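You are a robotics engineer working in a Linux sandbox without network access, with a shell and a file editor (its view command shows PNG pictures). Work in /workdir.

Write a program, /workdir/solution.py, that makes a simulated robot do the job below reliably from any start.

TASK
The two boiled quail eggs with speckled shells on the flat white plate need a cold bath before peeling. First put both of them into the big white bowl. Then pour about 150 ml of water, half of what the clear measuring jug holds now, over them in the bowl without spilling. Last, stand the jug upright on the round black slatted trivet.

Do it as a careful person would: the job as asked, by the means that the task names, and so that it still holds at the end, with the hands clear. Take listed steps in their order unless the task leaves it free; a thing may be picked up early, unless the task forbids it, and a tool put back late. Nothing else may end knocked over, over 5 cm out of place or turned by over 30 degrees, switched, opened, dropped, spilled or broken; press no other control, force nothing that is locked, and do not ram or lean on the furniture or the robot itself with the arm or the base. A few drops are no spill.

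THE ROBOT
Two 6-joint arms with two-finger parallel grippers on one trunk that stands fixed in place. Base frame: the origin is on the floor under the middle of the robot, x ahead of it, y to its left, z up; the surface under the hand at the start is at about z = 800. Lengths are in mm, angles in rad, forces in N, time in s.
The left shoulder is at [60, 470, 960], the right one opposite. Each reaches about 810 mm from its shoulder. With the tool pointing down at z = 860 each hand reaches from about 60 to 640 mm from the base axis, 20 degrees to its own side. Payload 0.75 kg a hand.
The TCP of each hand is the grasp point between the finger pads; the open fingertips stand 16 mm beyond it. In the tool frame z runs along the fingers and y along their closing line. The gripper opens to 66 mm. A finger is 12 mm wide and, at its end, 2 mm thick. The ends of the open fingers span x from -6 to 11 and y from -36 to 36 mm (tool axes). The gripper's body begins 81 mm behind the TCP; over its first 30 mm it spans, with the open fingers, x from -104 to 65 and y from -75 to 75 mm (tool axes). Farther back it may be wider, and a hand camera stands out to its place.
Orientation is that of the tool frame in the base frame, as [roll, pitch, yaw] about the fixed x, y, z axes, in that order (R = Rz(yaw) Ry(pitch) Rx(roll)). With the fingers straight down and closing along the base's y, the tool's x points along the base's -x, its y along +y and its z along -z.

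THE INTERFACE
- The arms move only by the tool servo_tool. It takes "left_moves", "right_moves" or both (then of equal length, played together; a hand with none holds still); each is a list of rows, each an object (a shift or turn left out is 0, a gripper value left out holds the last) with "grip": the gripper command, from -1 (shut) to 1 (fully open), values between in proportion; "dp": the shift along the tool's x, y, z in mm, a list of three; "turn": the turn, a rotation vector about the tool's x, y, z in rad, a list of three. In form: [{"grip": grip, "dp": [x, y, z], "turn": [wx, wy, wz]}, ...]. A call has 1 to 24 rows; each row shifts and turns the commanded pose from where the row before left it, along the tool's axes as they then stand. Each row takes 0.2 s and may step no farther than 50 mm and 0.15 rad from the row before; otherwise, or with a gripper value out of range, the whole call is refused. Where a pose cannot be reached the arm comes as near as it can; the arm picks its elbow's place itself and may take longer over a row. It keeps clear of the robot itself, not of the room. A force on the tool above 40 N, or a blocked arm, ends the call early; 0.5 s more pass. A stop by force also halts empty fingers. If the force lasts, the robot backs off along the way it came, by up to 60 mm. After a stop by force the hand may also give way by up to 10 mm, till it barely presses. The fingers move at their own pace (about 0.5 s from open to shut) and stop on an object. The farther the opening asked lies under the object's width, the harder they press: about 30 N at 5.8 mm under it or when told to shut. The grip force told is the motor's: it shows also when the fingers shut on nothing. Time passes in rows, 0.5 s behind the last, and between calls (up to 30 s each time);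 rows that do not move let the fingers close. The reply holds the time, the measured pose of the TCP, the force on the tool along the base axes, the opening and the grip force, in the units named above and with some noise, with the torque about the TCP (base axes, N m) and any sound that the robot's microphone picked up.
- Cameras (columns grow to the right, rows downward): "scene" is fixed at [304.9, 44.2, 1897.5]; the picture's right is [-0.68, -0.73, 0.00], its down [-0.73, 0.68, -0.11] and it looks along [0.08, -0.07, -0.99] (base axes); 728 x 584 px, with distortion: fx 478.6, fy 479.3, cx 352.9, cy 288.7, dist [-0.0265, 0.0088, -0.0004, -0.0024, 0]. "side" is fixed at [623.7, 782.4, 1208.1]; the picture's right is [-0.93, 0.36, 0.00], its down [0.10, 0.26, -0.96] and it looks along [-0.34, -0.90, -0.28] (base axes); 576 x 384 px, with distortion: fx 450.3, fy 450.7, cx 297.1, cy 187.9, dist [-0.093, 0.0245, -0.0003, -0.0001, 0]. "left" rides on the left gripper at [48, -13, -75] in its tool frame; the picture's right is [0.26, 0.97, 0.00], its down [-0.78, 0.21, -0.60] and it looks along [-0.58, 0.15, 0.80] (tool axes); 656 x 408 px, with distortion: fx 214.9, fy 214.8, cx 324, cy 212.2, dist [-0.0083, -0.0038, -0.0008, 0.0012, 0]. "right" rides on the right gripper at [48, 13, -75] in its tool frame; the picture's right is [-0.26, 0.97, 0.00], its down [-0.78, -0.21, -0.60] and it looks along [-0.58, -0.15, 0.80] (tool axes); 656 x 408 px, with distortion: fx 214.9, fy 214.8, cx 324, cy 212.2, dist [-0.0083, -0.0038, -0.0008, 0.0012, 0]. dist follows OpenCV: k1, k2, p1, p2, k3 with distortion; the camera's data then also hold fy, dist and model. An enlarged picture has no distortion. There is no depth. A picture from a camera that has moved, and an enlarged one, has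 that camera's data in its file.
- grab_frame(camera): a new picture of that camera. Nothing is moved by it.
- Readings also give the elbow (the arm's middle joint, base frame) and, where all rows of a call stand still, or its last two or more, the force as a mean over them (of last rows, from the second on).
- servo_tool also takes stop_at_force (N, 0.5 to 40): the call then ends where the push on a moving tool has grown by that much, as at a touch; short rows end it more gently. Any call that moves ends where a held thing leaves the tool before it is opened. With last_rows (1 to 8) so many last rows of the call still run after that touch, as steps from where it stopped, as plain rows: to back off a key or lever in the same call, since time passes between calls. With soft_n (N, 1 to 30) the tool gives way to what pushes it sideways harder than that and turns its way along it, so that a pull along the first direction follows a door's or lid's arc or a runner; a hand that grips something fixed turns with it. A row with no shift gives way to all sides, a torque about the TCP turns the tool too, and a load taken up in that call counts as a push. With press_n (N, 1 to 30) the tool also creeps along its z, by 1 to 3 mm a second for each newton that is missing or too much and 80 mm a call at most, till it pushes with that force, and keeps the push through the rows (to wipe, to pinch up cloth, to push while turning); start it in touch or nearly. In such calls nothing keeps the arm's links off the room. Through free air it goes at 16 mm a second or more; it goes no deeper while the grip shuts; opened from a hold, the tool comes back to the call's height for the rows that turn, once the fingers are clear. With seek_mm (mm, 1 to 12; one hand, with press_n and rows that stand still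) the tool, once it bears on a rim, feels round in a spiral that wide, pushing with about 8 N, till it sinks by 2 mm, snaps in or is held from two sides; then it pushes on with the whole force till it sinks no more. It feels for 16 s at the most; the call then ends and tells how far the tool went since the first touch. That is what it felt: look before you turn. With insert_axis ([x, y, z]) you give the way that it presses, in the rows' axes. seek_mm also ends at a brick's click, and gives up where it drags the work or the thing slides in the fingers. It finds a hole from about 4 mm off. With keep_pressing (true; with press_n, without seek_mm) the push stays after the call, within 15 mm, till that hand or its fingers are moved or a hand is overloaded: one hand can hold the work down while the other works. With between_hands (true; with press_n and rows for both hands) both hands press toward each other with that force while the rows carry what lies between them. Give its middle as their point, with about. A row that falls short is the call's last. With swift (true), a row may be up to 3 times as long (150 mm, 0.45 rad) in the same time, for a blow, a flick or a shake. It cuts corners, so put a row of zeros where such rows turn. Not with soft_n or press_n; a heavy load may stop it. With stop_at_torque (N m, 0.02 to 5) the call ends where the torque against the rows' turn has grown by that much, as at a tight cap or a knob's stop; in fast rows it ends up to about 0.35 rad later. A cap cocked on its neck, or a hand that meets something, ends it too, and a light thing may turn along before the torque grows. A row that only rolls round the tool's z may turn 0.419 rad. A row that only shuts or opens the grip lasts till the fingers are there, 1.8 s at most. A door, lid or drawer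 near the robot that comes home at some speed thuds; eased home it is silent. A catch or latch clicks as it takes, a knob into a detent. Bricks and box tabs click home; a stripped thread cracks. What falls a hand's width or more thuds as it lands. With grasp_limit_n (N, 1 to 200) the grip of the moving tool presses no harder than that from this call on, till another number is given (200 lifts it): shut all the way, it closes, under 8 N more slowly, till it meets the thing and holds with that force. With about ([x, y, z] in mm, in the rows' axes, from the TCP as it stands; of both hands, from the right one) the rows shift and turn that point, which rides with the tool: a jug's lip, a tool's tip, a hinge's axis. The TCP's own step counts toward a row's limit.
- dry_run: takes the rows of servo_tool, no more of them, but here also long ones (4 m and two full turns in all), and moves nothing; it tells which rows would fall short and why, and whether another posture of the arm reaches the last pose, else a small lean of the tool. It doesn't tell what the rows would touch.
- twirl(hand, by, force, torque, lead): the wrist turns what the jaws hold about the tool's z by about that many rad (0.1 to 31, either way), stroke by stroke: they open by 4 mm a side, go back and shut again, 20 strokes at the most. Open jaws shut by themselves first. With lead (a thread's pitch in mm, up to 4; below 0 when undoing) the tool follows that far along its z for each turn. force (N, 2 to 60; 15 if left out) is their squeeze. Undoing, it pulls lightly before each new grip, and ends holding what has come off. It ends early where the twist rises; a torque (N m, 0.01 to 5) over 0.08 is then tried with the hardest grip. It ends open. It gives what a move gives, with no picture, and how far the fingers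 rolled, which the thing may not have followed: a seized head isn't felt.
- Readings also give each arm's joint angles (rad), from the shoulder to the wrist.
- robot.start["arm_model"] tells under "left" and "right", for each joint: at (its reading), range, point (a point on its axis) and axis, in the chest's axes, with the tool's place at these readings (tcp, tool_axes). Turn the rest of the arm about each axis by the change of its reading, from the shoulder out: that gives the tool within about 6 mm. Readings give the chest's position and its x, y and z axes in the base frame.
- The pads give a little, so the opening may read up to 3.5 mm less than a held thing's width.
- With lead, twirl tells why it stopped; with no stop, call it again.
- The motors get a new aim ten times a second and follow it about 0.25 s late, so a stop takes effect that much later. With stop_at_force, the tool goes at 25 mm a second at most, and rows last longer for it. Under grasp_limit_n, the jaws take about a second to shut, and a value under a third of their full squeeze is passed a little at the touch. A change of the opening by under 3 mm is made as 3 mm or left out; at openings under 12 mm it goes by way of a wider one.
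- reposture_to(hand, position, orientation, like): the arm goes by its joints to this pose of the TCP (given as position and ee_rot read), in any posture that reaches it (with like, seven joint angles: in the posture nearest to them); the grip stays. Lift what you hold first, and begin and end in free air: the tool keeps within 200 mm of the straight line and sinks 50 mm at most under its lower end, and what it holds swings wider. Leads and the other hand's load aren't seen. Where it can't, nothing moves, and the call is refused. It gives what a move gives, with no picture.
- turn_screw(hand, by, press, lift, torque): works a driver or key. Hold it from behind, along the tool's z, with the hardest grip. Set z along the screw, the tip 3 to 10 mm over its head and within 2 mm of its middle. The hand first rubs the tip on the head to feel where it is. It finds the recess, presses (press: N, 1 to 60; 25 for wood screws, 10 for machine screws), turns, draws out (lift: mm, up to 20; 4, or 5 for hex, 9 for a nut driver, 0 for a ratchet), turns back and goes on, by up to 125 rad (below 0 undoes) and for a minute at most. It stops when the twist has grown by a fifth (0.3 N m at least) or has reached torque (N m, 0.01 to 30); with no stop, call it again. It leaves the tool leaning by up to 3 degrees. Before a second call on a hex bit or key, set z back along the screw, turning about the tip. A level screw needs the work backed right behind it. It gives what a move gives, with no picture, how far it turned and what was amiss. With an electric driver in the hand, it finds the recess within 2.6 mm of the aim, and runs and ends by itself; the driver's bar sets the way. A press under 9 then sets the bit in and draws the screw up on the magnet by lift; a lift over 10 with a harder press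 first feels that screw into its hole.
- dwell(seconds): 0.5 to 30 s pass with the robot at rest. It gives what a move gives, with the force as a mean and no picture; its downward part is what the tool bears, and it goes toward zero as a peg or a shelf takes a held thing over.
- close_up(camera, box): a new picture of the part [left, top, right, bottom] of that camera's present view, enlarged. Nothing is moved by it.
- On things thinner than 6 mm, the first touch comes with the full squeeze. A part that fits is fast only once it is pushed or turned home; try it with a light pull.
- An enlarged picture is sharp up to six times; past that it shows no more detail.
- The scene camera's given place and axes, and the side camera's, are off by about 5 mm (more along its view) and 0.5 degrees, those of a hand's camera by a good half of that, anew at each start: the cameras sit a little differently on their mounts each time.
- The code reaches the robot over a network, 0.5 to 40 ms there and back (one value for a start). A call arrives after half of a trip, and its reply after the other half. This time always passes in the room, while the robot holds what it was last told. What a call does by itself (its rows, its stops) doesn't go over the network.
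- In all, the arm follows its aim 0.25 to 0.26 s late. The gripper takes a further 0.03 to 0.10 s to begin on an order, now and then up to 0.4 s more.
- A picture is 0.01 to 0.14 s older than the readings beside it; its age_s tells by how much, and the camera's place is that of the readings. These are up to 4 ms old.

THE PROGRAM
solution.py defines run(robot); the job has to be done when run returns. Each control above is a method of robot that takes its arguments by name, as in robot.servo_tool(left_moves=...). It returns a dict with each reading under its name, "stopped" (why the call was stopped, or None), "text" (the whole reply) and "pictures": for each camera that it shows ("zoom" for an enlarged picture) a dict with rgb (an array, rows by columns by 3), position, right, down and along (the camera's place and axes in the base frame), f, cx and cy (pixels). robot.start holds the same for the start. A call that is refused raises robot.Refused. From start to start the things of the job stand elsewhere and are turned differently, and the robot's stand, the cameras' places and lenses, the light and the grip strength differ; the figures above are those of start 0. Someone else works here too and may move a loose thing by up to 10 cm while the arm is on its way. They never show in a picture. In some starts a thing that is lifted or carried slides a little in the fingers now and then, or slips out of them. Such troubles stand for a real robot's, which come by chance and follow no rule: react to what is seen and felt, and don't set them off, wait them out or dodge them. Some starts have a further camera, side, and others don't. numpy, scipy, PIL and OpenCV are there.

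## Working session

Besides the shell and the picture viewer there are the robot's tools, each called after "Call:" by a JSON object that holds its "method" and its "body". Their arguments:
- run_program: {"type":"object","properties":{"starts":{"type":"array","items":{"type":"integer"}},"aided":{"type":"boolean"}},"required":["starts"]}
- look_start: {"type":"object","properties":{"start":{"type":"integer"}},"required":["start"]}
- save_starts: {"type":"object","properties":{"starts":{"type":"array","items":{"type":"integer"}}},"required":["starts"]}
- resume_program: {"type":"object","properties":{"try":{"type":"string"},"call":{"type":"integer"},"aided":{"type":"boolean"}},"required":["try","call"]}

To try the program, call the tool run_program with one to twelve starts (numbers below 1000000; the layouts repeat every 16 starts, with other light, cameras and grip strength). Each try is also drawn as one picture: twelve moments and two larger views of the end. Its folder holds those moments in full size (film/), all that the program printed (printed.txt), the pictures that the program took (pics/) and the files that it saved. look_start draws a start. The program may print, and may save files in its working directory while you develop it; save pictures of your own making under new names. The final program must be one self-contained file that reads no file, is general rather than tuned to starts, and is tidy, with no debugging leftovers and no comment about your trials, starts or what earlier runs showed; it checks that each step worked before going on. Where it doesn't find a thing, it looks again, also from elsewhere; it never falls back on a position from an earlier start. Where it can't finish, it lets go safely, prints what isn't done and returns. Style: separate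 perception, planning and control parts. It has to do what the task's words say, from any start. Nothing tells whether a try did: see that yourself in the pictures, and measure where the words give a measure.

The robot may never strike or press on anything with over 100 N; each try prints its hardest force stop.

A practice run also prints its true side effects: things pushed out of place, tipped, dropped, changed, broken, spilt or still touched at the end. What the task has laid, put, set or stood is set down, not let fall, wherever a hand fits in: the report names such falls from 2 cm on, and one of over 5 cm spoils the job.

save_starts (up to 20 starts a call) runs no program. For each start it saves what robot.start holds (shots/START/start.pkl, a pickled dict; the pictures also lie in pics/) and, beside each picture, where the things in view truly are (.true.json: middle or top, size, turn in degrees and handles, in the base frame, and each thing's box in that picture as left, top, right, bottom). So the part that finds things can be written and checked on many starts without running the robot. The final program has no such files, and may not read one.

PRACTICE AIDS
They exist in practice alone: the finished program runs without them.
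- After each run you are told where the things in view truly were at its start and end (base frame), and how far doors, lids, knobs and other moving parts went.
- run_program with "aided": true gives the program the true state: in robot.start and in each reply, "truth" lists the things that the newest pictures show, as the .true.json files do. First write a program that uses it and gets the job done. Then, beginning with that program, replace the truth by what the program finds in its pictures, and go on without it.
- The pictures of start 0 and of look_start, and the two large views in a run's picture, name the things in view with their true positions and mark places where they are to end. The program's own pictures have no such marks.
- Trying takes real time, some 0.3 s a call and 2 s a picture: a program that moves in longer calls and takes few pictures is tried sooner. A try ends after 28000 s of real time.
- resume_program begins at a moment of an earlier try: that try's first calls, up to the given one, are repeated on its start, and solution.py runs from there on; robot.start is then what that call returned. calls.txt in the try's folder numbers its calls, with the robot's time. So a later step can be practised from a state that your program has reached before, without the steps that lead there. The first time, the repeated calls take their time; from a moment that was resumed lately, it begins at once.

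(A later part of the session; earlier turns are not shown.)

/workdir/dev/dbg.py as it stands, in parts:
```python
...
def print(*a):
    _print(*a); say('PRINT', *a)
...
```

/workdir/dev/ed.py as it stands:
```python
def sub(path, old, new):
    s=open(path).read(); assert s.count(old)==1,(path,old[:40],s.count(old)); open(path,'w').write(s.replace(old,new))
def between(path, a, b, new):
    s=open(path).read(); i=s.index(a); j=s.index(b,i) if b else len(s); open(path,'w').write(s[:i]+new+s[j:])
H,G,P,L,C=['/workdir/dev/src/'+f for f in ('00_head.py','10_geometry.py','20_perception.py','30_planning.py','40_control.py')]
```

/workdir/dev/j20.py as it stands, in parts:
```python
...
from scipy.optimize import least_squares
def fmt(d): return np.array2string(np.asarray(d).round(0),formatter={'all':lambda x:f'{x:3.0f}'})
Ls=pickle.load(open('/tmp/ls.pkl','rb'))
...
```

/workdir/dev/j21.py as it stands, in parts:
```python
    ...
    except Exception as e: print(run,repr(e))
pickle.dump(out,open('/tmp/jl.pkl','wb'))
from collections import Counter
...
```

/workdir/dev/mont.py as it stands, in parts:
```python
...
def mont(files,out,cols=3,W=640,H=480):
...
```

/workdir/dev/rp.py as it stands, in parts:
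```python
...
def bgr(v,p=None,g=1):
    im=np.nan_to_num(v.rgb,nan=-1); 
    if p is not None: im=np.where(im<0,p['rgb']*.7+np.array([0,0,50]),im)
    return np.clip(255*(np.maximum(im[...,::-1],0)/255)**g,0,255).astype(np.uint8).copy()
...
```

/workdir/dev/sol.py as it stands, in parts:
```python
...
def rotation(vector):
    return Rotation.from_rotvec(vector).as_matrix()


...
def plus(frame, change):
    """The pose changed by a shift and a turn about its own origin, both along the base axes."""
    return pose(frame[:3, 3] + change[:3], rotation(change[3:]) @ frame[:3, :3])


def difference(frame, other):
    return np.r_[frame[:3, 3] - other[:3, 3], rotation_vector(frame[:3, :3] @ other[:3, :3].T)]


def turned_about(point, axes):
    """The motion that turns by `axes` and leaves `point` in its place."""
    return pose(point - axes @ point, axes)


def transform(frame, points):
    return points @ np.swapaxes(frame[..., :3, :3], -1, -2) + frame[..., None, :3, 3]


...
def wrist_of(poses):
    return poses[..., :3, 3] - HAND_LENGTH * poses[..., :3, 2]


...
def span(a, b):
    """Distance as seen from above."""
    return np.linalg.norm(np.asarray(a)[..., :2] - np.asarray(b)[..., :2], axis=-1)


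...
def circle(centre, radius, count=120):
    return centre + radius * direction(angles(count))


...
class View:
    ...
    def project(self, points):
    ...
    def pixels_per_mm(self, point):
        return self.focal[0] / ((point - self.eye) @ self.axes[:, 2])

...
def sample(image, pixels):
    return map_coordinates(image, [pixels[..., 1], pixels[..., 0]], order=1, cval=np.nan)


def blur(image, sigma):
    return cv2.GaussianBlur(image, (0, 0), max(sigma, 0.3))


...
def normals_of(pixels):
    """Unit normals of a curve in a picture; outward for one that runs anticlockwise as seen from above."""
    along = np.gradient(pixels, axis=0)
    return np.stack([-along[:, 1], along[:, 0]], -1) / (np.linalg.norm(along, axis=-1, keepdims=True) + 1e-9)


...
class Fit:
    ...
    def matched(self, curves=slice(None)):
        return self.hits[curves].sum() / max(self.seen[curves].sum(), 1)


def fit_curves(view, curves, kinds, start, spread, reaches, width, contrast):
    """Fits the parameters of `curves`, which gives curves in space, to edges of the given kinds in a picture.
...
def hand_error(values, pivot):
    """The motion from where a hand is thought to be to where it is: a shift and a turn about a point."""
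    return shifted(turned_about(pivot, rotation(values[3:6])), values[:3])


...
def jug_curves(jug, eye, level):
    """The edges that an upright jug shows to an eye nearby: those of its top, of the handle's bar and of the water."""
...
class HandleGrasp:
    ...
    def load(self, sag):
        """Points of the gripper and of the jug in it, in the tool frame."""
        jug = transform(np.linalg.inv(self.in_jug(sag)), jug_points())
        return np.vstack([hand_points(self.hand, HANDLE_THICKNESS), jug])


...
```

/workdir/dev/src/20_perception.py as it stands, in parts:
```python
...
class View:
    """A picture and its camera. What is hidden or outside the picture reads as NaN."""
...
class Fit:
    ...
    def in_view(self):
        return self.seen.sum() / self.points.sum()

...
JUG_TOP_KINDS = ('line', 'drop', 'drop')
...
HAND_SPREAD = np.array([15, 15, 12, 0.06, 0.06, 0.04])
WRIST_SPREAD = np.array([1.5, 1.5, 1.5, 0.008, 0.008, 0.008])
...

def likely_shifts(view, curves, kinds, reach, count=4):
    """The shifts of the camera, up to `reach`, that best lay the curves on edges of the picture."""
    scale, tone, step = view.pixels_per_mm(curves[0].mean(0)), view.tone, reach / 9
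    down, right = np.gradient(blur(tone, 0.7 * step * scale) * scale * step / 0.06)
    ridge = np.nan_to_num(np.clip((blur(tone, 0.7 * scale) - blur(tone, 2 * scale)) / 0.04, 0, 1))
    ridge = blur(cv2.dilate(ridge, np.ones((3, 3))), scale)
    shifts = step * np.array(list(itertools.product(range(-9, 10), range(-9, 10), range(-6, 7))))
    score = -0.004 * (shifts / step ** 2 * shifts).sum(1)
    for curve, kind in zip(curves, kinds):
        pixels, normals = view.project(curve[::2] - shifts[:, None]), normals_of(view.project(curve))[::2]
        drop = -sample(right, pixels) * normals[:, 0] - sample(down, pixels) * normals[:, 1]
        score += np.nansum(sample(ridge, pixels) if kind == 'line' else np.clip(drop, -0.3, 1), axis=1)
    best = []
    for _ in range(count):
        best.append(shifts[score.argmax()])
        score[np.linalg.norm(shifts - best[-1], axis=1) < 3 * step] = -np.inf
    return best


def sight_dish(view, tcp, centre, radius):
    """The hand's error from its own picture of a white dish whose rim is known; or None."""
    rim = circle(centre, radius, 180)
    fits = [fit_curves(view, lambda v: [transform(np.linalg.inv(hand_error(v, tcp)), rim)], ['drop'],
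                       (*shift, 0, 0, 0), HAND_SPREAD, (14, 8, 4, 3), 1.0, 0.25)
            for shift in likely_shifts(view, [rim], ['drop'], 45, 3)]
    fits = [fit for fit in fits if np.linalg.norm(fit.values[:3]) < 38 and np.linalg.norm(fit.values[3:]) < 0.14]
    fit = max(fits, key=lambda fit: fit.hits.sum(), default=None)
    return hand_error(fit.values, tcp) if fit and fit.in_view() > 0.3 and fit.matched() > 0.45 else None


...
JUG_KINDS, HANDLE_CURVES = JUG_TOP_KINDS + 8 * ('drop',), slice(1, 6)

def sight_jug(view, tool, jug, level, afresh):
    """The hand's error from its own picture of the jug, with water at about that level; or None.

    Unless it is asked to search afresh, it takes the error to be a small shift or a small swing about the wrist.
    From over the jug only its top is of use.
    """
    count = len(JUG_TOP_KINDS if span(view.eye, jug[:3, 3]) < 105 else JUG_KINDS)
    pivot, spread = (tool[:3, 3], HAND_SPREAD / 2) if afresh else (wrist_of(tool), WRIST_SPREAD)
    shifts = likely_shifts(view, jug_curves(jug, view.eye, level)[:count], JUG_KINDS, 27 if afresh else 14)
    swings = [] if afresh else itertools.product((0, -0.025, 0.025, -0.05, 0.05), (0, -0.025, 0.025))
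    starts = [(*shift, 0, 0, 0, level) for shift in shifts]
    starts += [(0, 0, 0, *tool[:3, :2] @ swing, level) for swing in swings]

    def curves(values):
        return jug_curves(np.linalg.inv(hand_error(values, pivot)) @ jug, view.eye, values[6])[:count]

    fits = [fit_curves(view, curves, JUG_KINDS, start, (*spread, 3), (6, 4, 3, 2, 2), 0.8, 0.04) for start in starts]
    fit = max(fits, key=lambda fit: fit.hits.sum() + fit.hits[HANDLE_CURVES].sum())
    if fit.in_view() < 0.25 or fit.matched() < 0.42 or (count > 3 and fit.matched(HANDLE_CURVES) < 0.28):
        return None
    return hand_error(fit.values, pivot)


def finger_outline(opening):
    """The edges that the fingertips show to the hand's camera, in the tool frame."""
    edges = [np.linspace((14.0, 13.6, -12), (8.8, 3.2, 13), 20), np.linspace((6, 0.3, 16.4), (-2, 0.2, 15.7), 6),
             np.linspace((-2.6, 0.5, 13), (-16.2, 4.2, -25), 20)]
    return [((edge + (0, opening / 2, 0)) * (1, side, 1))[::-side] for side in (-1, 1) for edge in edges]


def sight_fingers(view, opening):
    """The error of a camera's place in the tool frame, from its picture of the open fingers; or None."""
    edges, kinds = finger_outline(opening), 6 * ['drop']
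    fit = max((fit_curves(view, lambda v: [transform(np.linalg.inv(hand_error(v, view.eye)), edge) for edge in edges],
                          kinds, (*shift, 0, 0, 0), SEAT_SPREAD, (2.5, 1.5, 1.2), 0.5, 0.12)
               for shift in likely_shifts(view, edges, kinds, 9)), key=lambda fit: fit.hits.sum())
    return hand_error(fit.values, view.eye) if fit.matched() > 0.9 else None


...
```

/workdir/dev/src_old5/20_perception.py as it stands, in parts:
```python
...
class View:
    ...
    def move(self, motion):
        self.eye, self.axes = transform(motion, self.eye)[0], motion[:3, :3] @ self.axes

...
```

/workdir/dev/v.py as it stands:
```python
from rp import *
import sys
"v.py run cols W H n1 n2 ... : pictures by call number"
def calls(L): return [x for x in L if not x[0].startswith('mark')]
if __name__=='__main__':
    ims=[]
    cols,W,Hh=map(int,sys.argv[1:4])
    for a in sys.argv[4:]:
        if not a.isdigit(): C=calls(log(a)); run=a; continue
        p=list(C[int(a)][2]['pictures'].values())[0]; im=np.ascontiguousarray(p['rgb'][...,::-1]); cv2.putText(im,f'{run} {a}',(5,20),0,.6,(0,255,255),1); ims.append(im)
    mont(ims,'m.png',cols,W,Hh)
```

```bash
cd /workdir/dev && cat > j22.py <<'E'
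"variants of the far search"
from v import *
import pickle,itertools,time,cv2
from multiprocessing import Pool
cv2.setNumThreads(1)
D=[d for d in pickle.load(open('/tmp/jl.pkl','rb')) if d['afresh']]
def fmt(d): return np.array2string(np.asarray(d).round(0),formatter={'all':lambda x:f'{x:3.0f}'})
def shifts_(view, curves, kinds, reach, count=4, base=0.0, zr=6):
    scale, tone, step = view.pixels_per_mm(curves[0].mean(0)), view.tone, reach / 9
    down, right = np.gradient(S.blur(tone, 0.7 * step * scale) * scale * step / 0.06)
    ridge = np.clip((S.blur(tone, 0.7 * scale) - S.blur(tone, 2 * scale)) / 0.04, 0, 1); hid=np.isnan(ridge)
    ridge = S.blur(cv2.dilate(np.nan_to_num(ridge), np.ones((3, 3))), scale)
    if base: ridge=np.where(hid,np.nan,ridge-base*ridge[~hid].mean())
    shifts = step * np.array(list(itertools.product(range(-9, 10), range(-9, 10), range(-zr, zr+1))))
    score = -0.004 * (shifts / step ** 2 * shifts).sum(1)
    for curve, kind in zip(curves, kinds):
        pixels, normals = view.project(curve[::2] - shifts[:, None]), S.normals_of(view.project(curve))[::2]
        drop = -S.sample(right, pixels) * normals[:, 0] - S.sample(down, pixels) * normals[:, 1]
        score += np.nansum(S.sample(ridge, pixels) if kind == 'line' else np.clip(drop, -0.3, 1), axis=1)
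    best = []
    for _ in range(count):
        best.append((score.max(),shifts[score.argmax()]))
        score[np.linalg.norm(shifts - best[-1][1], axis=1) < 3 * step] = -np.inf
    return best
def far(d,base,swings,n,zr=6):
    view,tool,jug,level=d['v'],d['bel'],d['jug'],44.5
    count=3 if S.span(view.eye,jug[:3,3])<105 else 11; pivot=tool[:3,3]
    def curves(values): return S.jug_curves(np.linalg.inv(S.hand_error(values,pivot))@jug,view.eye,values[6])[:count]
    c=[]
    for sw in swings:
        r=tool[:3,:2]@sw; m=S.turned_about(S.wrist_of(tool),S.rotation(r)); x=np.r_[S.transform(m,pivot)[0]-pivot,r,level]
        c+=[(s,x+np.r_[m[:3,:3]@sh,0,0,0,0]) for s,sh in shifts_(view,curves(x),S.JUG_KINDS,27 if len(swings)==1 else 18,4 if len(swings)==1 else 2,base,zr)]
    c.sort(key=lambda t:-t[0])
    fits=[S.fit_curves(view,curves,S.JUG_KINDS,x,(*S.HAND_SPREAD/2,3),(6,4,3,2,2),.8,.04) for _,x in c[:n]]
    return max(fits,key=lambda f:f.hits.sum()+f.hits[S.HANDLE_CURVES].sum())
G9=list(itertools.product((0,-.055,.055),repeat=2))
V={'old':(0,[(0,0)],4),'base':(1,[(0,0)],4),'base2':(2,[(0,0)],4),'sw':(0,G9,8),'swbase':(1.5,G9,8)}
def one(d):
    o=[]
    for k,a in V.items():
        t=time.time(); f=far(d,*a); o.append((f.hits.sum()+f.hits[S.HANDLE_CURVES].sum(),f.matched(),f.values,time.time()-t))
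    print(d['run'][:3],d['run'][9:],'F' if d['flip'] else ' ',' | '.join(f'{h:3d} {m:.2f} {fmt(x[:3])}' for h,m,x,t in o),flush=True)
    return o
if __name__=='__main__':
    with Pool(2) as pl: R=pl.map(one,D,1)
    H_=np.array([[x[0] for x in o] for o in R]); 
    print(list(V)); print((H_/H_.max(1,keepdims=True)).mean(0),(H_/H_.max(1,keepdims=True)<.85).sum(0),np.mean([[x[3] for x in o] for o in R],0))
E
time OMP_NUM_THREADS=1 OPENBLAS_NUM_THREADS=1 python j22.py
```

```text
031 100   231 0.69 [-13 -12  -3] | 231 0.69 [-13 -12  -3] | 231 0.69 [-13 -12  -3] | 232 0.69 [-12 -12  -3] | 232 0.69 [-12 -12  -3]
031 101   198 0.66 [ -6   0  -7] | 198 0.66 [ -6   0  -7] | 198 0.66 [ -6   0  -7] | 200 0.67 [ -6   1  -7] | 200 0.67 [ -6   1  -7]
031 102   121 0.63 [  8   2   1] | 121 0.63 [  8   2   1] | 121 0.63 [  8   2   1] | 121 0.63 [  7   2   1] | 118 0.59 [ -2   3  -4]
031 101   180 0.60 [ -6   3   4] | 180 0.60 [ -6   3   4] | 180 0.60 [ -6   3   4] | 182 0.59 [ -6   3   4] | 182 0.59 [ -6   3   4]
031 103   193 0.64 [  5  13   8] | 193 0.64 [  5  13   8] | 193 0.64 [  5  13   8] | 186 0.62 [  6  15   9] | 186 0.62 [  6  15   9]
031 104   113 0.70 [ 18  -4   6] | 113 0.70 [ 18  -4   6] | 113 0.70 [ 18  -4   6] | 112 0.70 [ 17  -4   6] | 114 0.72 [ 17  -5   6]
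031 105 F 162 0.76 [-14 -10  -9] | 162 0.76 [-14 -10  -9] | 154 0.75 [-15 -11  -9] | 155 0.76 [-15 -11  -9] | 155 0.76 [-15 -11  -9]
031 106   196 0.62 [-11 -10  -5] | 196 0.62 [-11 -10  -5] | 196 0.62 [-11 -10  -5] | 201 0.64 [-11 -11  -5] | 198 0.62 [-14  -7  -5]
031 107   267 0.66 [ -1  -4  -6] | 267 0.66 [ -1  -4  -6] | 267 0.66 [ -1  -4  -6] | 267 0.67 [ -1  -3  -7] | 267 0.67 [ -1  -3  -7]
031 108 F 177 0.75 [ 11 -12  -2] | 177 0.75 [ 11 -12  -2] | 177 0.75 [ 11 -12  -2] | 188 0.78 [ 11 -12  -2] | 189 0.78 [ 11 -11  -3]
031 109   193 0.65 [-12  -2  -1] | 193 0.65 [-12  -2  -1] | 193 0.65 [-12  -2  -1] | 194 0.65 [-12  -2  -1] | 194 0.65 [-12  -2  -1]
031 109   235 0.68 [-14  11   6] | 235 0.68 [-14  11   6] | 235 0.68 [-14  11   6] | 230 0.67 [-14  11   6] | 230 0.67 [-14  11   6]
031 110   124 0.57 [ -5   4  -1] | 143 0.66 [ -3   4  -4] | 135 0.63 [ -3   4  -4] | 143 0.63 [ -0   6  -6] | 142 0.65 [ -2   5  -4]
031 111   133 0.58 [ 16   3  -8] | 133 0.58 [ 16   3  -8] | 133 0.58 [ 16   3  -8] | 154 0.66 [ 10   0  -2] | 147 0.63 [ 10   1  -2]
034 208 F 139 0.87 [  2 -11  -4] | 139 0.87 [  2 -11  -4] | 139 0.87 [  2 -11  -4] | 137 0.87 [  2 -11  -4] | 139 0.87 [  2 -11  -4]
034 209   214 0.70 [  1   8   1] | 214 0.70 [  1   8   1] | 214 0.70 [  1   8   1] | 213 0.69 [  1   8   1] | 213 0.69 [  1   8   1]
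034 209   167 0.68 [  6   3   2] | 167 0.68 [  6   3   2] | 167 0.68 [  6   3   2] | 153 0.64 [  6   2   2] | 153 0.64 [  6   2   2]
034 210 F 162 0.70 [ -4  -6  -0] | 162 0.70 [ -4  -6  -0] |  86 0.29 [  9  -6 -22] | 168 0.72 [ -3  -6  -0] | 168 0.72 [ -3  -6  -0]
034 211   224 0.67 [  1  -1  -1] | 224 0.67 [  1  -1  -1] | 224 0.67 [  1  -1  -1] | 220 0.66 [  0  -1  -1] | 220 0.66 [  0  -1  -1]
034 213   172 0.70 [  7   9 -10] | 172 0.70 [  7   9 -10] | 172 0.70 [  7   9 -10] | 173 0.70 [  6   9 -10] | 175 0.70 [  6   9  -9]
034 213   163 0.71 [  5  -3  -1] | 163 0.71 [  5  -3  -1] | 163 0.71 [  5  -3  -1] | 163 0.71 [  5  -3  -1] | 163 0.71 [  5  -3  -1]
034 216    82 0.24 [-12  -6   6] |  99 0.59 [ 16   0   5] |  99 0.59 [ 16   0   5] | 127 0.35 [-15  -6 -26] | 104 0.62 [ 15  -1   5]
034 216 F 223 0.84 [ -0  -1  -8] | 223 0.84 [ -0  -1  -8] | 223 0.84 [ -0  -1  -8] | 225 0.85 [ -0  -2  -8] | 225 0.85 [ -0  -2  -8]
034 218   131 0.53 [  6   2 -16] | 131 0.53 [  6   2 -16] | 121 0.52 [  6   2 -16] | 143 0.55 [ -3  -3  -4] | 127 0.52 [  4   4 -16]
034 218 F 230 0.84 [ -3  -4  -4] | 230 0.84 [ -3  -4  -4] | 230 0.84 [ -3  -4  -4] | 229 0.84 [ -4  -4  -4] | 229 0.84 [ -4  -4  -4]
034 224 F 171 0.80 [ -6  -5  -6] | 171 0.80 [ -6  -5  -6] | 171 0.80 [ -6  -5  -6] | 180 0.82 [ -6  -5  -6] | 180 0.82 [ -6  -5  -6]
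034 225   170 0.62 [ -3  12   3] | 170 0.62 [ -3  12   3] | 170 0.62 [ -3  12   3] | 174 0.64 [ -3  12   3] | 174 0.64 [ -3  12   3]
034 226 F 182 0.77 [ -3  -5  -1] | 182 0.77 [ -3  -5  -1] | 182 0.77 [ -3  -5  -1] | 185 0.77 [ -4  -5  -1] | 180 0.75 [ -3  -5  -1]
034 227   234 0.67 [  5  11   4] | 234 0.67 [  5  11   4] | 234 0.67 [  5  11   4] | 249 0.70 [  5  11   4] | 249 0.70 [  5  11   4]
035 225 F 119 0.90 [  2   5   1] | 119 0.90 [  2   5   1] | 119 0.90 [  2   5   1] | 122 0.94 [  3   2   3] | 122 0.94 [  3   2   3]
035 225 F 108 0.91 [ -0   6  -2] | 108 0.91 [ -0   6  -2] | 108 0.91 [ -0   6  -2] | 108 0.91 [ -0   6  -2] | 108 0.91 [ -0   6  -2]
035 225 F 144 0.64 [ 11   8  10] | 144 0.64 [ 11   8  10] | 144 0.64 [ 11   8  10] | 162 0.69 [  9   7   9] | 160 0.68 [  9   7   9]
036 221   262 0.65 [  4  11   1] | 262 0.65 [  4  11   1] | 262 0.65 [  4  11   1] | 268 0.67 [  4  11   1] | 268 0.67 [  4  11   1]
036 228   283 0.79 [ -8  -5  -5] | 283 0.79 [ -8  -5  -5] | 283 0.79 [ -8  -5  -5] | 284 0.80 [ -8  -6  -5] | 284 0.80 [ -8  -6  -5]
036 221   289 0.67 [ -1  -1  -2] | 289 0.67 [ -1  -1  -2] | 289 0.67 [ -1  -1  -2] | 290 0.67 [ -2  -1  -2] | 291 0.68 [ -1  -1  -2]
036 230 F 181 0.74 [  1  -8   3] | 181 0.74 [  1  -8   3] | 181 0.74 [  1  -8   3] | 182 0.74 [  1  -8   3] | 182 0.74 [  1  -8   3]
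036 231   313 0.74 [ -8  13   6] | 313 0.73 [-10  10   6] | 316 0.73 [-10  11   6] | 316 0.75 [ -8  13   6] | 316 0.75 [ -8  13   6]
036 231 F 127 0.80 [ -6   8  -1] | 127 0.80 [ -6   8  -1] | 127 0.80 [ -6   8  -1] | 127 0.73 [  1   4   1] | 131 0.75 [  1   3   1]
036 231   268 0.73 [-14   2 -15] | 268 0.73 [-14   2 -15] | 268 0.73 [-14   2 -15] | 265 0.73 [-14   2 -15] | 265 0.73 [-14   2 -15]
036 231 F  99 0.39 [-29 -29  10] | 102 0.62 [-19 -10   2] | 111 0.81 [-17  -0 -13] | 103 0.32 [  3 -15 -13] | 106 0.66 [-19 -10   2]
036 231   264 0.72 [-15   2 -15] | 270 0.73 [-15   2 -15] | 270 0.73 [-15   2 -15] | 274 0.74 [-15   2 -15] | 274 0.74 [-15   2 -15]
036 231 F  95 0.63 [-23  -3   1] | 104 0.52 [-21  -9  -4] | 111 0.83 [-17  -0 -13] | 103 0.68 [-22  -3   2] | 107 0.79 [-17  -0 -13]
036 231   262 0.73 [-15   2 -15] | 262 0.73 [-15   2 -15] | 263 0.73 [-14   1 -15] | 264 0.74 [-14   2 -15] | 264 0.74 [-14   2 -15]
036 232   245 0.72 [ -1  -2   6] | 245 0.72 [ -1  -2   6] | 245 0.72 [ -1  -2   6] | 251 0.73 [ -1  -2   6] | 251 0.73 [ -1  -2   6]
036 233 F 200 0.75 [ -1  -1  -9] | 200 0.75 [ -1  -1  -9] | 200 0.75 [ -1  -1  -9] | 204 0.76 [ -1  -1  -9] | 204 0.76 [ -1  -1  -9]
036 234   220 0.67 [ -9  -4  -4] | 219 0.67 [ -9  -4  -4] | 219 0.67 [ -9  -4  -4] | 232 0.70 [-10  -4  -4] | 232 0.70 [-10  -4  -4]
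036 235   274 0.70 [ -6 -13  -8] | 274 0.70 [ -6 -13  -8] | 274 0.70 [ -6 -13  -8] | 293 0.75 [ -6 -13  -7] | 275 0.70 [ -6 -14  -7]
036 235   264 0.68 [ -7 -12  -8] | 264 0.68 [ -7 -12  -8] | 264 0.68 [ -7 -12  -8] | 265 0.69 [ -6 -12  -8] | 265 0.69 [ -6 -12  -8]
036 235   283 0.72 [ -6 -12  -8] | 283 0.72 [ -6 -12  -8] | 284 0.73 [ -6 -12  -8] | 286 0.72 [ -5 -11  -8] | 286 0.72 [ -5 -11  -8]
036 236   195 0.60 [ -2   9  -1] | 195 0.60 [ -2   9  -1] | 195 0.60 [ -2   9  -1] | 195 0.60 [ -2   9  -1] | 195 0.60 [ -2   9  -1]
036 236 F 125 0.75 [ -2 -12  12] | 125 0.75 [ -2 -12  12] | 155 0.73 [  0  -2  -3] | 159 0.74 [ -0  -1  -4] | 159 0.74 [ -0  -1  -4]
036 236   196 0.61 [ -2   9  -1] | 196 0.61 [ -2   9  -1] | 196 0.61 [ -2   9  -1] | 194 0.60 [ -2   9  -1] | 194 0.60 [ -2   9  -1]
036 238   225 0.61 [  5  -5  -5] | 225 0.61 [  5  -5  -5] | 225 0.61 [  5  -5  -5] | 251 0.64 [  4  -7  -5] | 251 0.64 [  4  -7  -5]
036 241   303 0.74 [  4  -7  -1] | 305 0.74 [  4  -6  -1] | 305 0.74 [  4  -6  -1] | 305 0.74 [  4  -6  -2] | 305 0.74 [  4  -6  -2]
036 239   246 0.68 [  5  -1  -4] | 246 0.68 [  5  -1  -4] | 246 0.68 [  5  -1  -4] | 256 0.71 [  5  -0  -4] | 256 0.71 [  5  -0  -4]
036 241   303 0.72 [ -1  -9  -0] | 302 0.72 [ -2  -9  -0] | 303 0.72 [ -1  -9  -0] | 303 0.72 [ -1  -9  -0] | 303 0.72 [ -1  -9  -0]
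036 241   295 0.71 [ -1  -9  -0] | 295 0.71 [ -1  -9  -0] | 286 0.69 [ -0  -9  -0] | 291 0.69 [ -0  -9  -0] | 291 0.69 [ -0  -9  -0]
036 241   291 0.70 [ -1  -9  -1] | 291 0.70 [ -1  -9  -1] | 291 0.70 [ -1  -9  -1] | 294 0.71 [ -1  -9  -1] | 294 0.71 [ -1  -9  -1]
036 241 F 178 0.75 [ 11  -4   0] | 178 0.75 [ 11  -4   0] | 178 0.75 [ 11  -4   0] | 178 0.75 [ 10  -4   0] | 179 0.75 [ 10  -5   0]
['old', 'base', 'base2', 'sw', 'swbase']
[0.96 0.97 0.97 0.99 0.99] [2 2 3 0 1] [1.42 1.41 1.4  3.47 3.43]
real	5m29.066s
user	10m42.993s
sys	0m8.896s
```

```bash
cd /workdir/dev && cp /tmp/p_before.py src/20_perception.py && grep -n "likely_shifts" src/*.py && python - <<'E'
from ed import *
s=open(P).read()
a=s.index('def likely_shifts('); b=s.index('def sight_dish(')
s=s[:a]+'''def likely_shifts(view, curves, kinds, reach, count=4):
    """The shifts of the camera, up to `reach`, that best lay the curves on edges of the picture, as (score, shift)."""
    scale, tone, step = view.pixels_per_mm(curves[0].mean(0)), view.tone, reach / 9
    down, right = np.gradient(blur(tone, 0.7 * step * scale) * scale * step / 0.06)
    sharp = np.clip((blur(tone, 0.7 * scale) - blur(tone, 2 * scale)) / 0.04, 0, 1)
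    ridge = blur(cv2.dilate(np.nan_to_num(sharp), np.ones((3, 3))), scale)
    ridge[np.isnan(sharp)] = np.nan
    ridge -= 1.5 * np.nanmean(ridge)
    shifts = step * np.array(list(itertools.product(range(-9, 10), range(-9, 10), range(-6, 7))))
    score = -0.004 * (shifts / step ** 2 * shifts).sum(1)
    for curve, kind in zip(curves, kinds):
        pixels, normals = view.project(curve[::2] - shifts[:, None]), normals_of(view.project(curve))[::2]
        drop = -sample(right, pixels) * normals[:, 0] - sample(down, pixels) * normals[:, 1]
        score += np.nansum(sample(ridge, pixels) if kind == 'line' else np.clip(drop, -0.3, 1), axis=1)
    best = []
    for _ in range(count):
        shift = shifts[score.argmax()]
        best.append((score.max(), shift))
        score[np.linalg.norm(shifts - shift, axis=1) < 3 * step] = -np.inf
    return best


'''+s[b:]
a=s.index('def sight_jug('); b=s.index('def finger_outline(')
s=s[:a]+'''def sight_jug(view, tool, jug, level, afresh):
    """The hand's error from its own picture of the jug, with water at about that level; or None.

    The error is taken to be a swing about the wrist and, where it is searched for afresh, a shift as well.
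    From over the jug only its top is of use.
    """
    count = len(JUG_TOP_KINDS if span(view.eye, jug[:3, 3]) < 105 else JUG_KINDS)
    pivot, spread = (tool[:3, 3], HAND_SPREAD / 2) if afresh else (wrist_of(tool), WRIST_SPREAD)

    def curves(values):
        return jug_curves(np.linalg.inv(hand_error(values, pivot)) @ jug, view.eye, values[6])[:count]

    def swings(*steps):
        turns = np.array(list(itertools.product(*steps))) @ tool[:3, :2].T
        return [np.r_[np.cross(turn, pivot - wrist_of(tool)), turn, level] for turn in turns]

    if afresh:
        guesses = [(score, swung + np.r_[shift, 0, 0, 0, 0]) for swung in swings(*2 * [(0, -0.055, 0.055)])
                   for score, shift in likely_shifts(view, curves(swung), JUG_KINDS, 18, 2)]
        starts = [start for _, start in sorted(guesses, key=lambda guess: -guess[0])[:10]]
    else:
        starts = swings((0, -0.025, 0.025, -0.05, 0.05), (0, -0.025, 0.025))
    fits = [fit_curves(view, curves, JUG_KINDS, start, (*spread, 3), (6, 4, 3, 2, 2), 0.8, 0.04) for start in starts]
    fit = max(fits, key=lambda fit: fit.hits.sum() + fit.hits[HANDLE_CURVES].sum() - 0.25 * fit.seen.sum())
    if fit.in_view() < 0.25 or fit.matched() < 0.45 or (count > 3 and fit.matched(HANDLE_CURVES) < 0.28):
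        return None
    return hand_error(fit.values, pivot)


'''+s[b:]
s=s.replace("for shift in likely_shifts(view, [rim], ['drop'], 45, 3)]","for _, shift in likely_shifts(view, [rim], ['drop'], 45, 3)]")
s=s.replace("for shift in likely_shifts(view, edges, kinds, 9))","for _, shift in likely_shifts(view, edges, kinds, 9))")
open(P,'w').write(s)
E
cat > j23.py <<'E'
"chain replay: far look with the present code, then the close look from that belief"
from v import *
import pickle,itertools,time,cv2,copy
from multiprocessing import Pool
cv2.setNumThreads(1)
D=pickle.load(open('/tmp/jl.pkl','rb'))
def fmt(d): return np.array2string(np.asarray(d).round(0),formatter={'all':lambda x:f'{x:3.0f}'})
orig=S.fit_curves; fits=[]
def fc(*a,**k): f=orig(*a,**k); fits.append(f); return f
S.fit_curves=fc
def go(v,bel,jug,afresh):
    fits.clear(); r=S.sight_jug(v,bel,jug,44.5,afresh); f=max(fits,key=lambda f:f.hits.sum()+f.hits[S.HANDLE_CURVES].sum()-.25*f.seen.sum()); return r,f
def draw(d,v,f,txt):
    im=cv2.resize(bgr(S.View(d['p']),g=.7),None,fx=1.5,fy=1.5,interpolation=cv2.INTER_CUBIC)
    for cu in S.jug_curves(d['jug'],v.eye,f.values[6]):
        for q in v.project(cu): cv2.circle(im,tuple(np.clip(q*1.5+.25,-9,9999).round().astype(int)),2,(0,255,0),-1)
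    cv2.putText(im,txt,(5,380),0,1,(0,255,255),2); return im[:400]
def one(i):
    d=D[i]; t=time.time(); r,f=go(d['v'],d['bel'],d['jug'],True); ims=[]
    s=f"{d['run'][:3]} {d['run'][9:]} {'F' if d['flip'] else ' '} far {f.matched():.2f}/{f.matched(S.HANDLE_CURVES):.2f} {fmt(f.values[:3])}{fmt(np.degrees(f.values[3:6]))} {'NO' if r is None else '  '} {time.time()-t:.0f}s"
    if r is not None and i+1<len(D) and not D[i+1]['afresh']:
        n=D[i+1]; err=S.difference(r@d['bel'],d['rd']); bel=S.plus(n['rd'],err); v=copy.deepcopy(n['v']); v.move(bel@np.linalg.inv(n['bel']))
        r,f=go(v,bel,n['jug'],False); m=S.hand_error(f.values,S.wrist_of(bel)); jug=n['jug']
        pin=S.transform(jug,np.array([-S.HANDLE_RADIUS,0,S.PINCH_HEIGHT]))[0]
        s+=f" | near {f.matched():.2f}/{f.matched(S.HANDLE_CURVES):.2f} rim {f.hits[0]:2d}/{f.seen[0]:2d} {fmt(jug[:3,:3].T@(S.transform(m,pin)[0]-pin))} {'NO' if r is None else ''}"
        v.move(m)
        if n['flip'] or f.matched()<.58: ims.append(draw(n,v,f,f"{d['run'][9:]} {f.matched():.2f}"))
    print(s,flush=True); return ims
if __name__=='__main__':
    with Pool(2) as pl: ims=sum(pl.map(one,[i for i,d in enumerate(D) if d['afresh']],1),[])
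    mont(ims,'m.png',3,656,267)
E
time OMP_NUM_THREADS=1 OPENBLAS_NUM_THREADS=1 python j23.py
```

```text
src/20_perception.py:399:def likely_shifts(view, curves, kinds, reach, count=4):
src/20_perception.py:423:            for shift in likely_shifts(view, [rim], ['drop'], 45, 3)]
src/20_perception.py:465:        shifts = likely_shifts(view, jug_curves(jug, view.eye, level)[:count], JUG_KINDS, 27)
src/20_perception.py:494:               for shift in likely_shifts(view, edges, kinds, 9)), key=lambda fit: fit.hits.sum())
031 100   far 0.69/0.66 [-12 -12  -3][ -1  -1   3]    4s | near 0.71/0.67 rim  7/14 [  1  -4   2] 
031 101   far 0.67/0.51 [ -6   1  -7][ -3  -2   1]    4s | near 0.68/0.63 rim 15/21 [  3  -3  -1] 
031 102   far 0.59/0.59 [ -2   3  -4][  2  -3  -2]    3s | near 0.58/0.71 rim  0/ 0 [ -7   1   3] 
031 101   far 0.62/0.69 [ -0  -3  -1][ -2   3   3]    4s | near 0.70/0.74 rim  0/ 0 [  2  -1   4] 
031 104   far 0.72/0.51 [ 17  -5   6][  4  -3  -2]    4s | near 0.68/0.69 rim  5/15 [ -3   2   2] 
031 103   far 0.62/0.71 [  6  15   9][  1  -3   2]    4s | near 0.76/0.65 rim  0/ 0 [ -3  -4  -7] 
031 105 F far 0.76/0.58 [-15 -11  -9][ -3  -2   1]    3s | near 0.70/0.64 rim 37/40 [ -6  -2  -0] 
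031 106   far 0.64/0.64 [-14  -8  -5][ -3   0   1]    4s | near 0.57/0.40 rim  6/ 7 [ -1   0  -3] 
031 107   far 0.66/0.66 [ -1  -4  -6][  1   3  -0]    4s | near 0.78/0.80 rim  0/ 0 [  6   1   6] 
031 108 F far 0.79/0.57 [ 11 -12  -2][ -1  -2  -0]    4s | near 0.67/0.65 rim 36/46 [ -1  -1  -5] 
031 109   far 0.67/0.53 [-14  11   6][ -0  -1   1]    4s | near 0.61/0.53 rim  0/ 0 [ -1   0   1] 
031 109   far 0.66/0.57 [-12  -2  -1][ -2  -0   1]    3s | near 0.64/0.52 rim  0/ 0 [  2   3   1] 
031 110   far 0.65/0.50 [ -2   5  -4][  0   0  -2]    3s | near 0.71/0.67 rim  2/ 3 [ -3   1   6] 
031 111   far 0.62/0.49 [ 10   2  -2][ -1   2   2]    4s | near 0.54/0.77 rim  1/45 [ -0   2   4] 
034 208 F far 0.87/0.54 [  2 -11  -4][  0  -1   1]    4s | near 0.62/0.55 rim 30/38 [  1  -1  -2] 
034 209   far 0.71/0.80 [  1   8   1][ -1  -2   0]    4s | near 0.78/0.68 rim  0/ 0 [  1   2  -1] 
034 209   far 0.64/0.42 [  6   2   2][ -3   2   1]    4s | near 0.64/0.53 rim 11/19 [ 10  -1  -4] 
034 210 F far 0.73/0.54 [ -4  -6  -0][  4  -1  -1]    4s | near 0.72/0.73 rim 33/40 [  2  -0  -2] 
034 213   far 0.69/0.62 [  6   9  -9][ -2  -2   3]    4s | near 0.72/0.68 rim  4/ 7 [  4  -4  -2] 
034 211   far 0.68/0.68 [  1  -1  -1][ -0  -2  -1]    4s | near 0.71/0.69 rim  0/ 0 [  2   2   1] 
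034 216   far 0.60/0.45 [ 14  -0   5][  4  -3  -2]    4s
034 213   far 0.72/0.61 [  5  -3  -1][ -3   3   4]    4s | near 0.41/0.61 rim  0/ 0 [  4   0   6] NO
034 216 F far 0.84/0.63 [ -0  -1  -8][  4   2  -2]    3s | near 0.73/0.67 rim 37/40 [  2   2   0] 
034 218   far 0.53/0.25 [  5   2 -16][ -3  -2   1] NO 4s
034 218 F far 0.85/0.73 [ -4  -4  -4][ -4   1   2]    3s | near 0.74/0.73 rim 102/137 [  2   2  -2] 
034 224 F far 0.82/0.61 [ -6  -5  -6][  1  -0   2]    3s | near 0.59/0.58 rim 18/30 [ -1   6   4] 
034 225   far 0.64/0.58 [ -3  12   3][ -2  -2  -0]    4s | near 0.74/0.67 rim  0/ 0 [  2   3   2] 
034 226 F far 0.77/0.52 [ -4  -5  -1][  4  -1  -1]    4s | near 0.67/0.62 rim 37/44 [  0   3  -1] 
035 225 F far 0.92/0.44 [  3   3   3][ -1   0   1]    3s
035 225 F far 0.91/0.62 [ -0   6  -2][ -2  -2   1]    2s
034 227   far 0.68/0.64 [  6  11   4][  0  -1  -2]    4s | near 0.74/0.65 rim  0/ 0 [  4   5  -4] 
035 225 F far 0.68/0.47 [  9   7   9][ -3   2   1]    4s | near 0.68/0.53 rim 32/34 [  2   0   1] 
036 221   far 0.67/0.49 [  4  11   1][ -0  -2   1]    4s | near 0.66/0.42 rim  0/ 0 [ -1   2  -1] 
036 221   far 0.69/0.77 [ -2  -1  -2][ -2  -1   2]    3s | near 0.68/0.52 rim  0/10 [  6   3  -5] 
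036 228   far 0.80/0.71 [ -9  -5  -5][ -1  -1   4]    3s | near 0.76/0.71 rim 10/10 [  2  -4   5] 
036 230 F far 0.75/0.61 [  1  -8   3][  2  -3   1]    3s | near 0.75/0.49 rim 108/110 [ -1  -2   0] 
036 231 F far 0.73/0.89 [  1   4   2][  3   1   1]    3s
036 231   far 0.75/0.73 [ -8  13   6][  2  -4   3]    4s | near 0.75/0.68 rim  0/ 0 [-11  -9  -4] 
036 231   far 0.72/0.64 [-14   2 -15][ -5  -1  -1]    3s | near 0.72/0.57 rim  0/ 0 [-13   3   1] 
036 231 F far 0.80/0.51 [-17  -0 -13][ -5  -1   3]    4s | near 0.65/0.57 rim 22/30 [ -7   2  -2] 
036 231   far 0.73/0.67 [-15   2 -15][ -5  -1  -1]    4s | near 0.72/0.59 rim  0/ 0 [-13   2   1] 
036 231 F far 0.79/0.49 [-17  -0 -13][ -5  -1   3]    4s | near 0.57/0.96 rim  5/28 [-15   2  -4] 
036 231   far 0.73/0.60 [-14   2 -15][ -5  -1  -1]    4s | near 0.70/0.56 rim  0/ 0 [-12   3   1] 
036 232   far 0.73/0.59 [ -1  -2   6][  4  -3  -1]    4s | near 0.74/0.77 rim  4/ 5 [ -4   0  -0] 
036 233 F far 0.76/0.64 [ -1  -1  -9][ -2  -1   3]    3s | near 0.74/0.61 rim 50/53 [ -4  -1   0] 
036 234   far 0.70/0.53 [-10  -3  -3][ -3  -1   2]    4s | near 0.59/0.47 rim  8/ 9 [ -3   1   0] 
036 235   far 0.74/0.78 [ -7 -13  -7][  1   3   2]    3s | near 0.70/0.69 rim  0/ 3 [ 10  -1   4] 
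036 235   far 0.70/0.70 [ -7 -12  -7][  1   3   2]    4s | near 0.68/0.76 rim  1/14 [ 11  -0   4] 
036 235   far 0.72/0.78 [ -6 -12  -8][  1   3   1]    4s | near 0.68/0.65 rim  4/17 [ 11   1   2] 
036 236   far 0.60/0.49 [ -2   9  -1][  1  -3  -1]    4s | near 0.63/0.53 rim  0/ 0 [  4  -7  -1] 
036 236 F far 0.77/0.52 [ -0  -1  -4][  0  -3   0]    3s | near 0.72/0.67 rim 20/26 [ -0   0  -2] 
036 236   far 0.61/0.49 [ -2   9  -1][  1  -3  -1]    4s | near 0.72/0.65 rim  0/ 0 [  4  -7  -1] 
036 238   far 0.61/0.66 [  4  -8  -5][ -0  -1   2]    4s | near 0.52/0.51 rim 12/50 [  3  -2  -1] 
036 239   far 0.72/0.63 [  5  -1  -4][ -1   1   5]    4s | near 0.56/0.66 rim  7/43 [  0   1  -2] 
036 241   far 0.74/0.75 [  4  -6  -1][ -1  -2   1]    3s | near 0.75/0.67 rim  0/ 0 [ -1  -1   2] 
036 241   far 0.70/0.66 [ -0  -9  -0][ -2   2   1]    3s | near 0.64/0.51 rim  4/17 [ 15  -1   0] 
036 241   far 0.73/0.67 [ -1  -9  -0][ -1   2   1]    4s | near 0.68/0.51 rim 19/20 [ 15  -2   4] 
036 241   far 0.69/0.65 [ -1  -9  -1][ -1   2   1]    4s | near 0.69/0.50 rim 16/18 [ 15  -1   4] 
036 241 F far 0.75/0.40 [ 10  -5   0][ -1   2   1]    3s | near 0.73/0.75 rim 43/52 [  4  -1   1] 
real	3m47.651s
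user	7m23.387s
sys	0m3.740s
```

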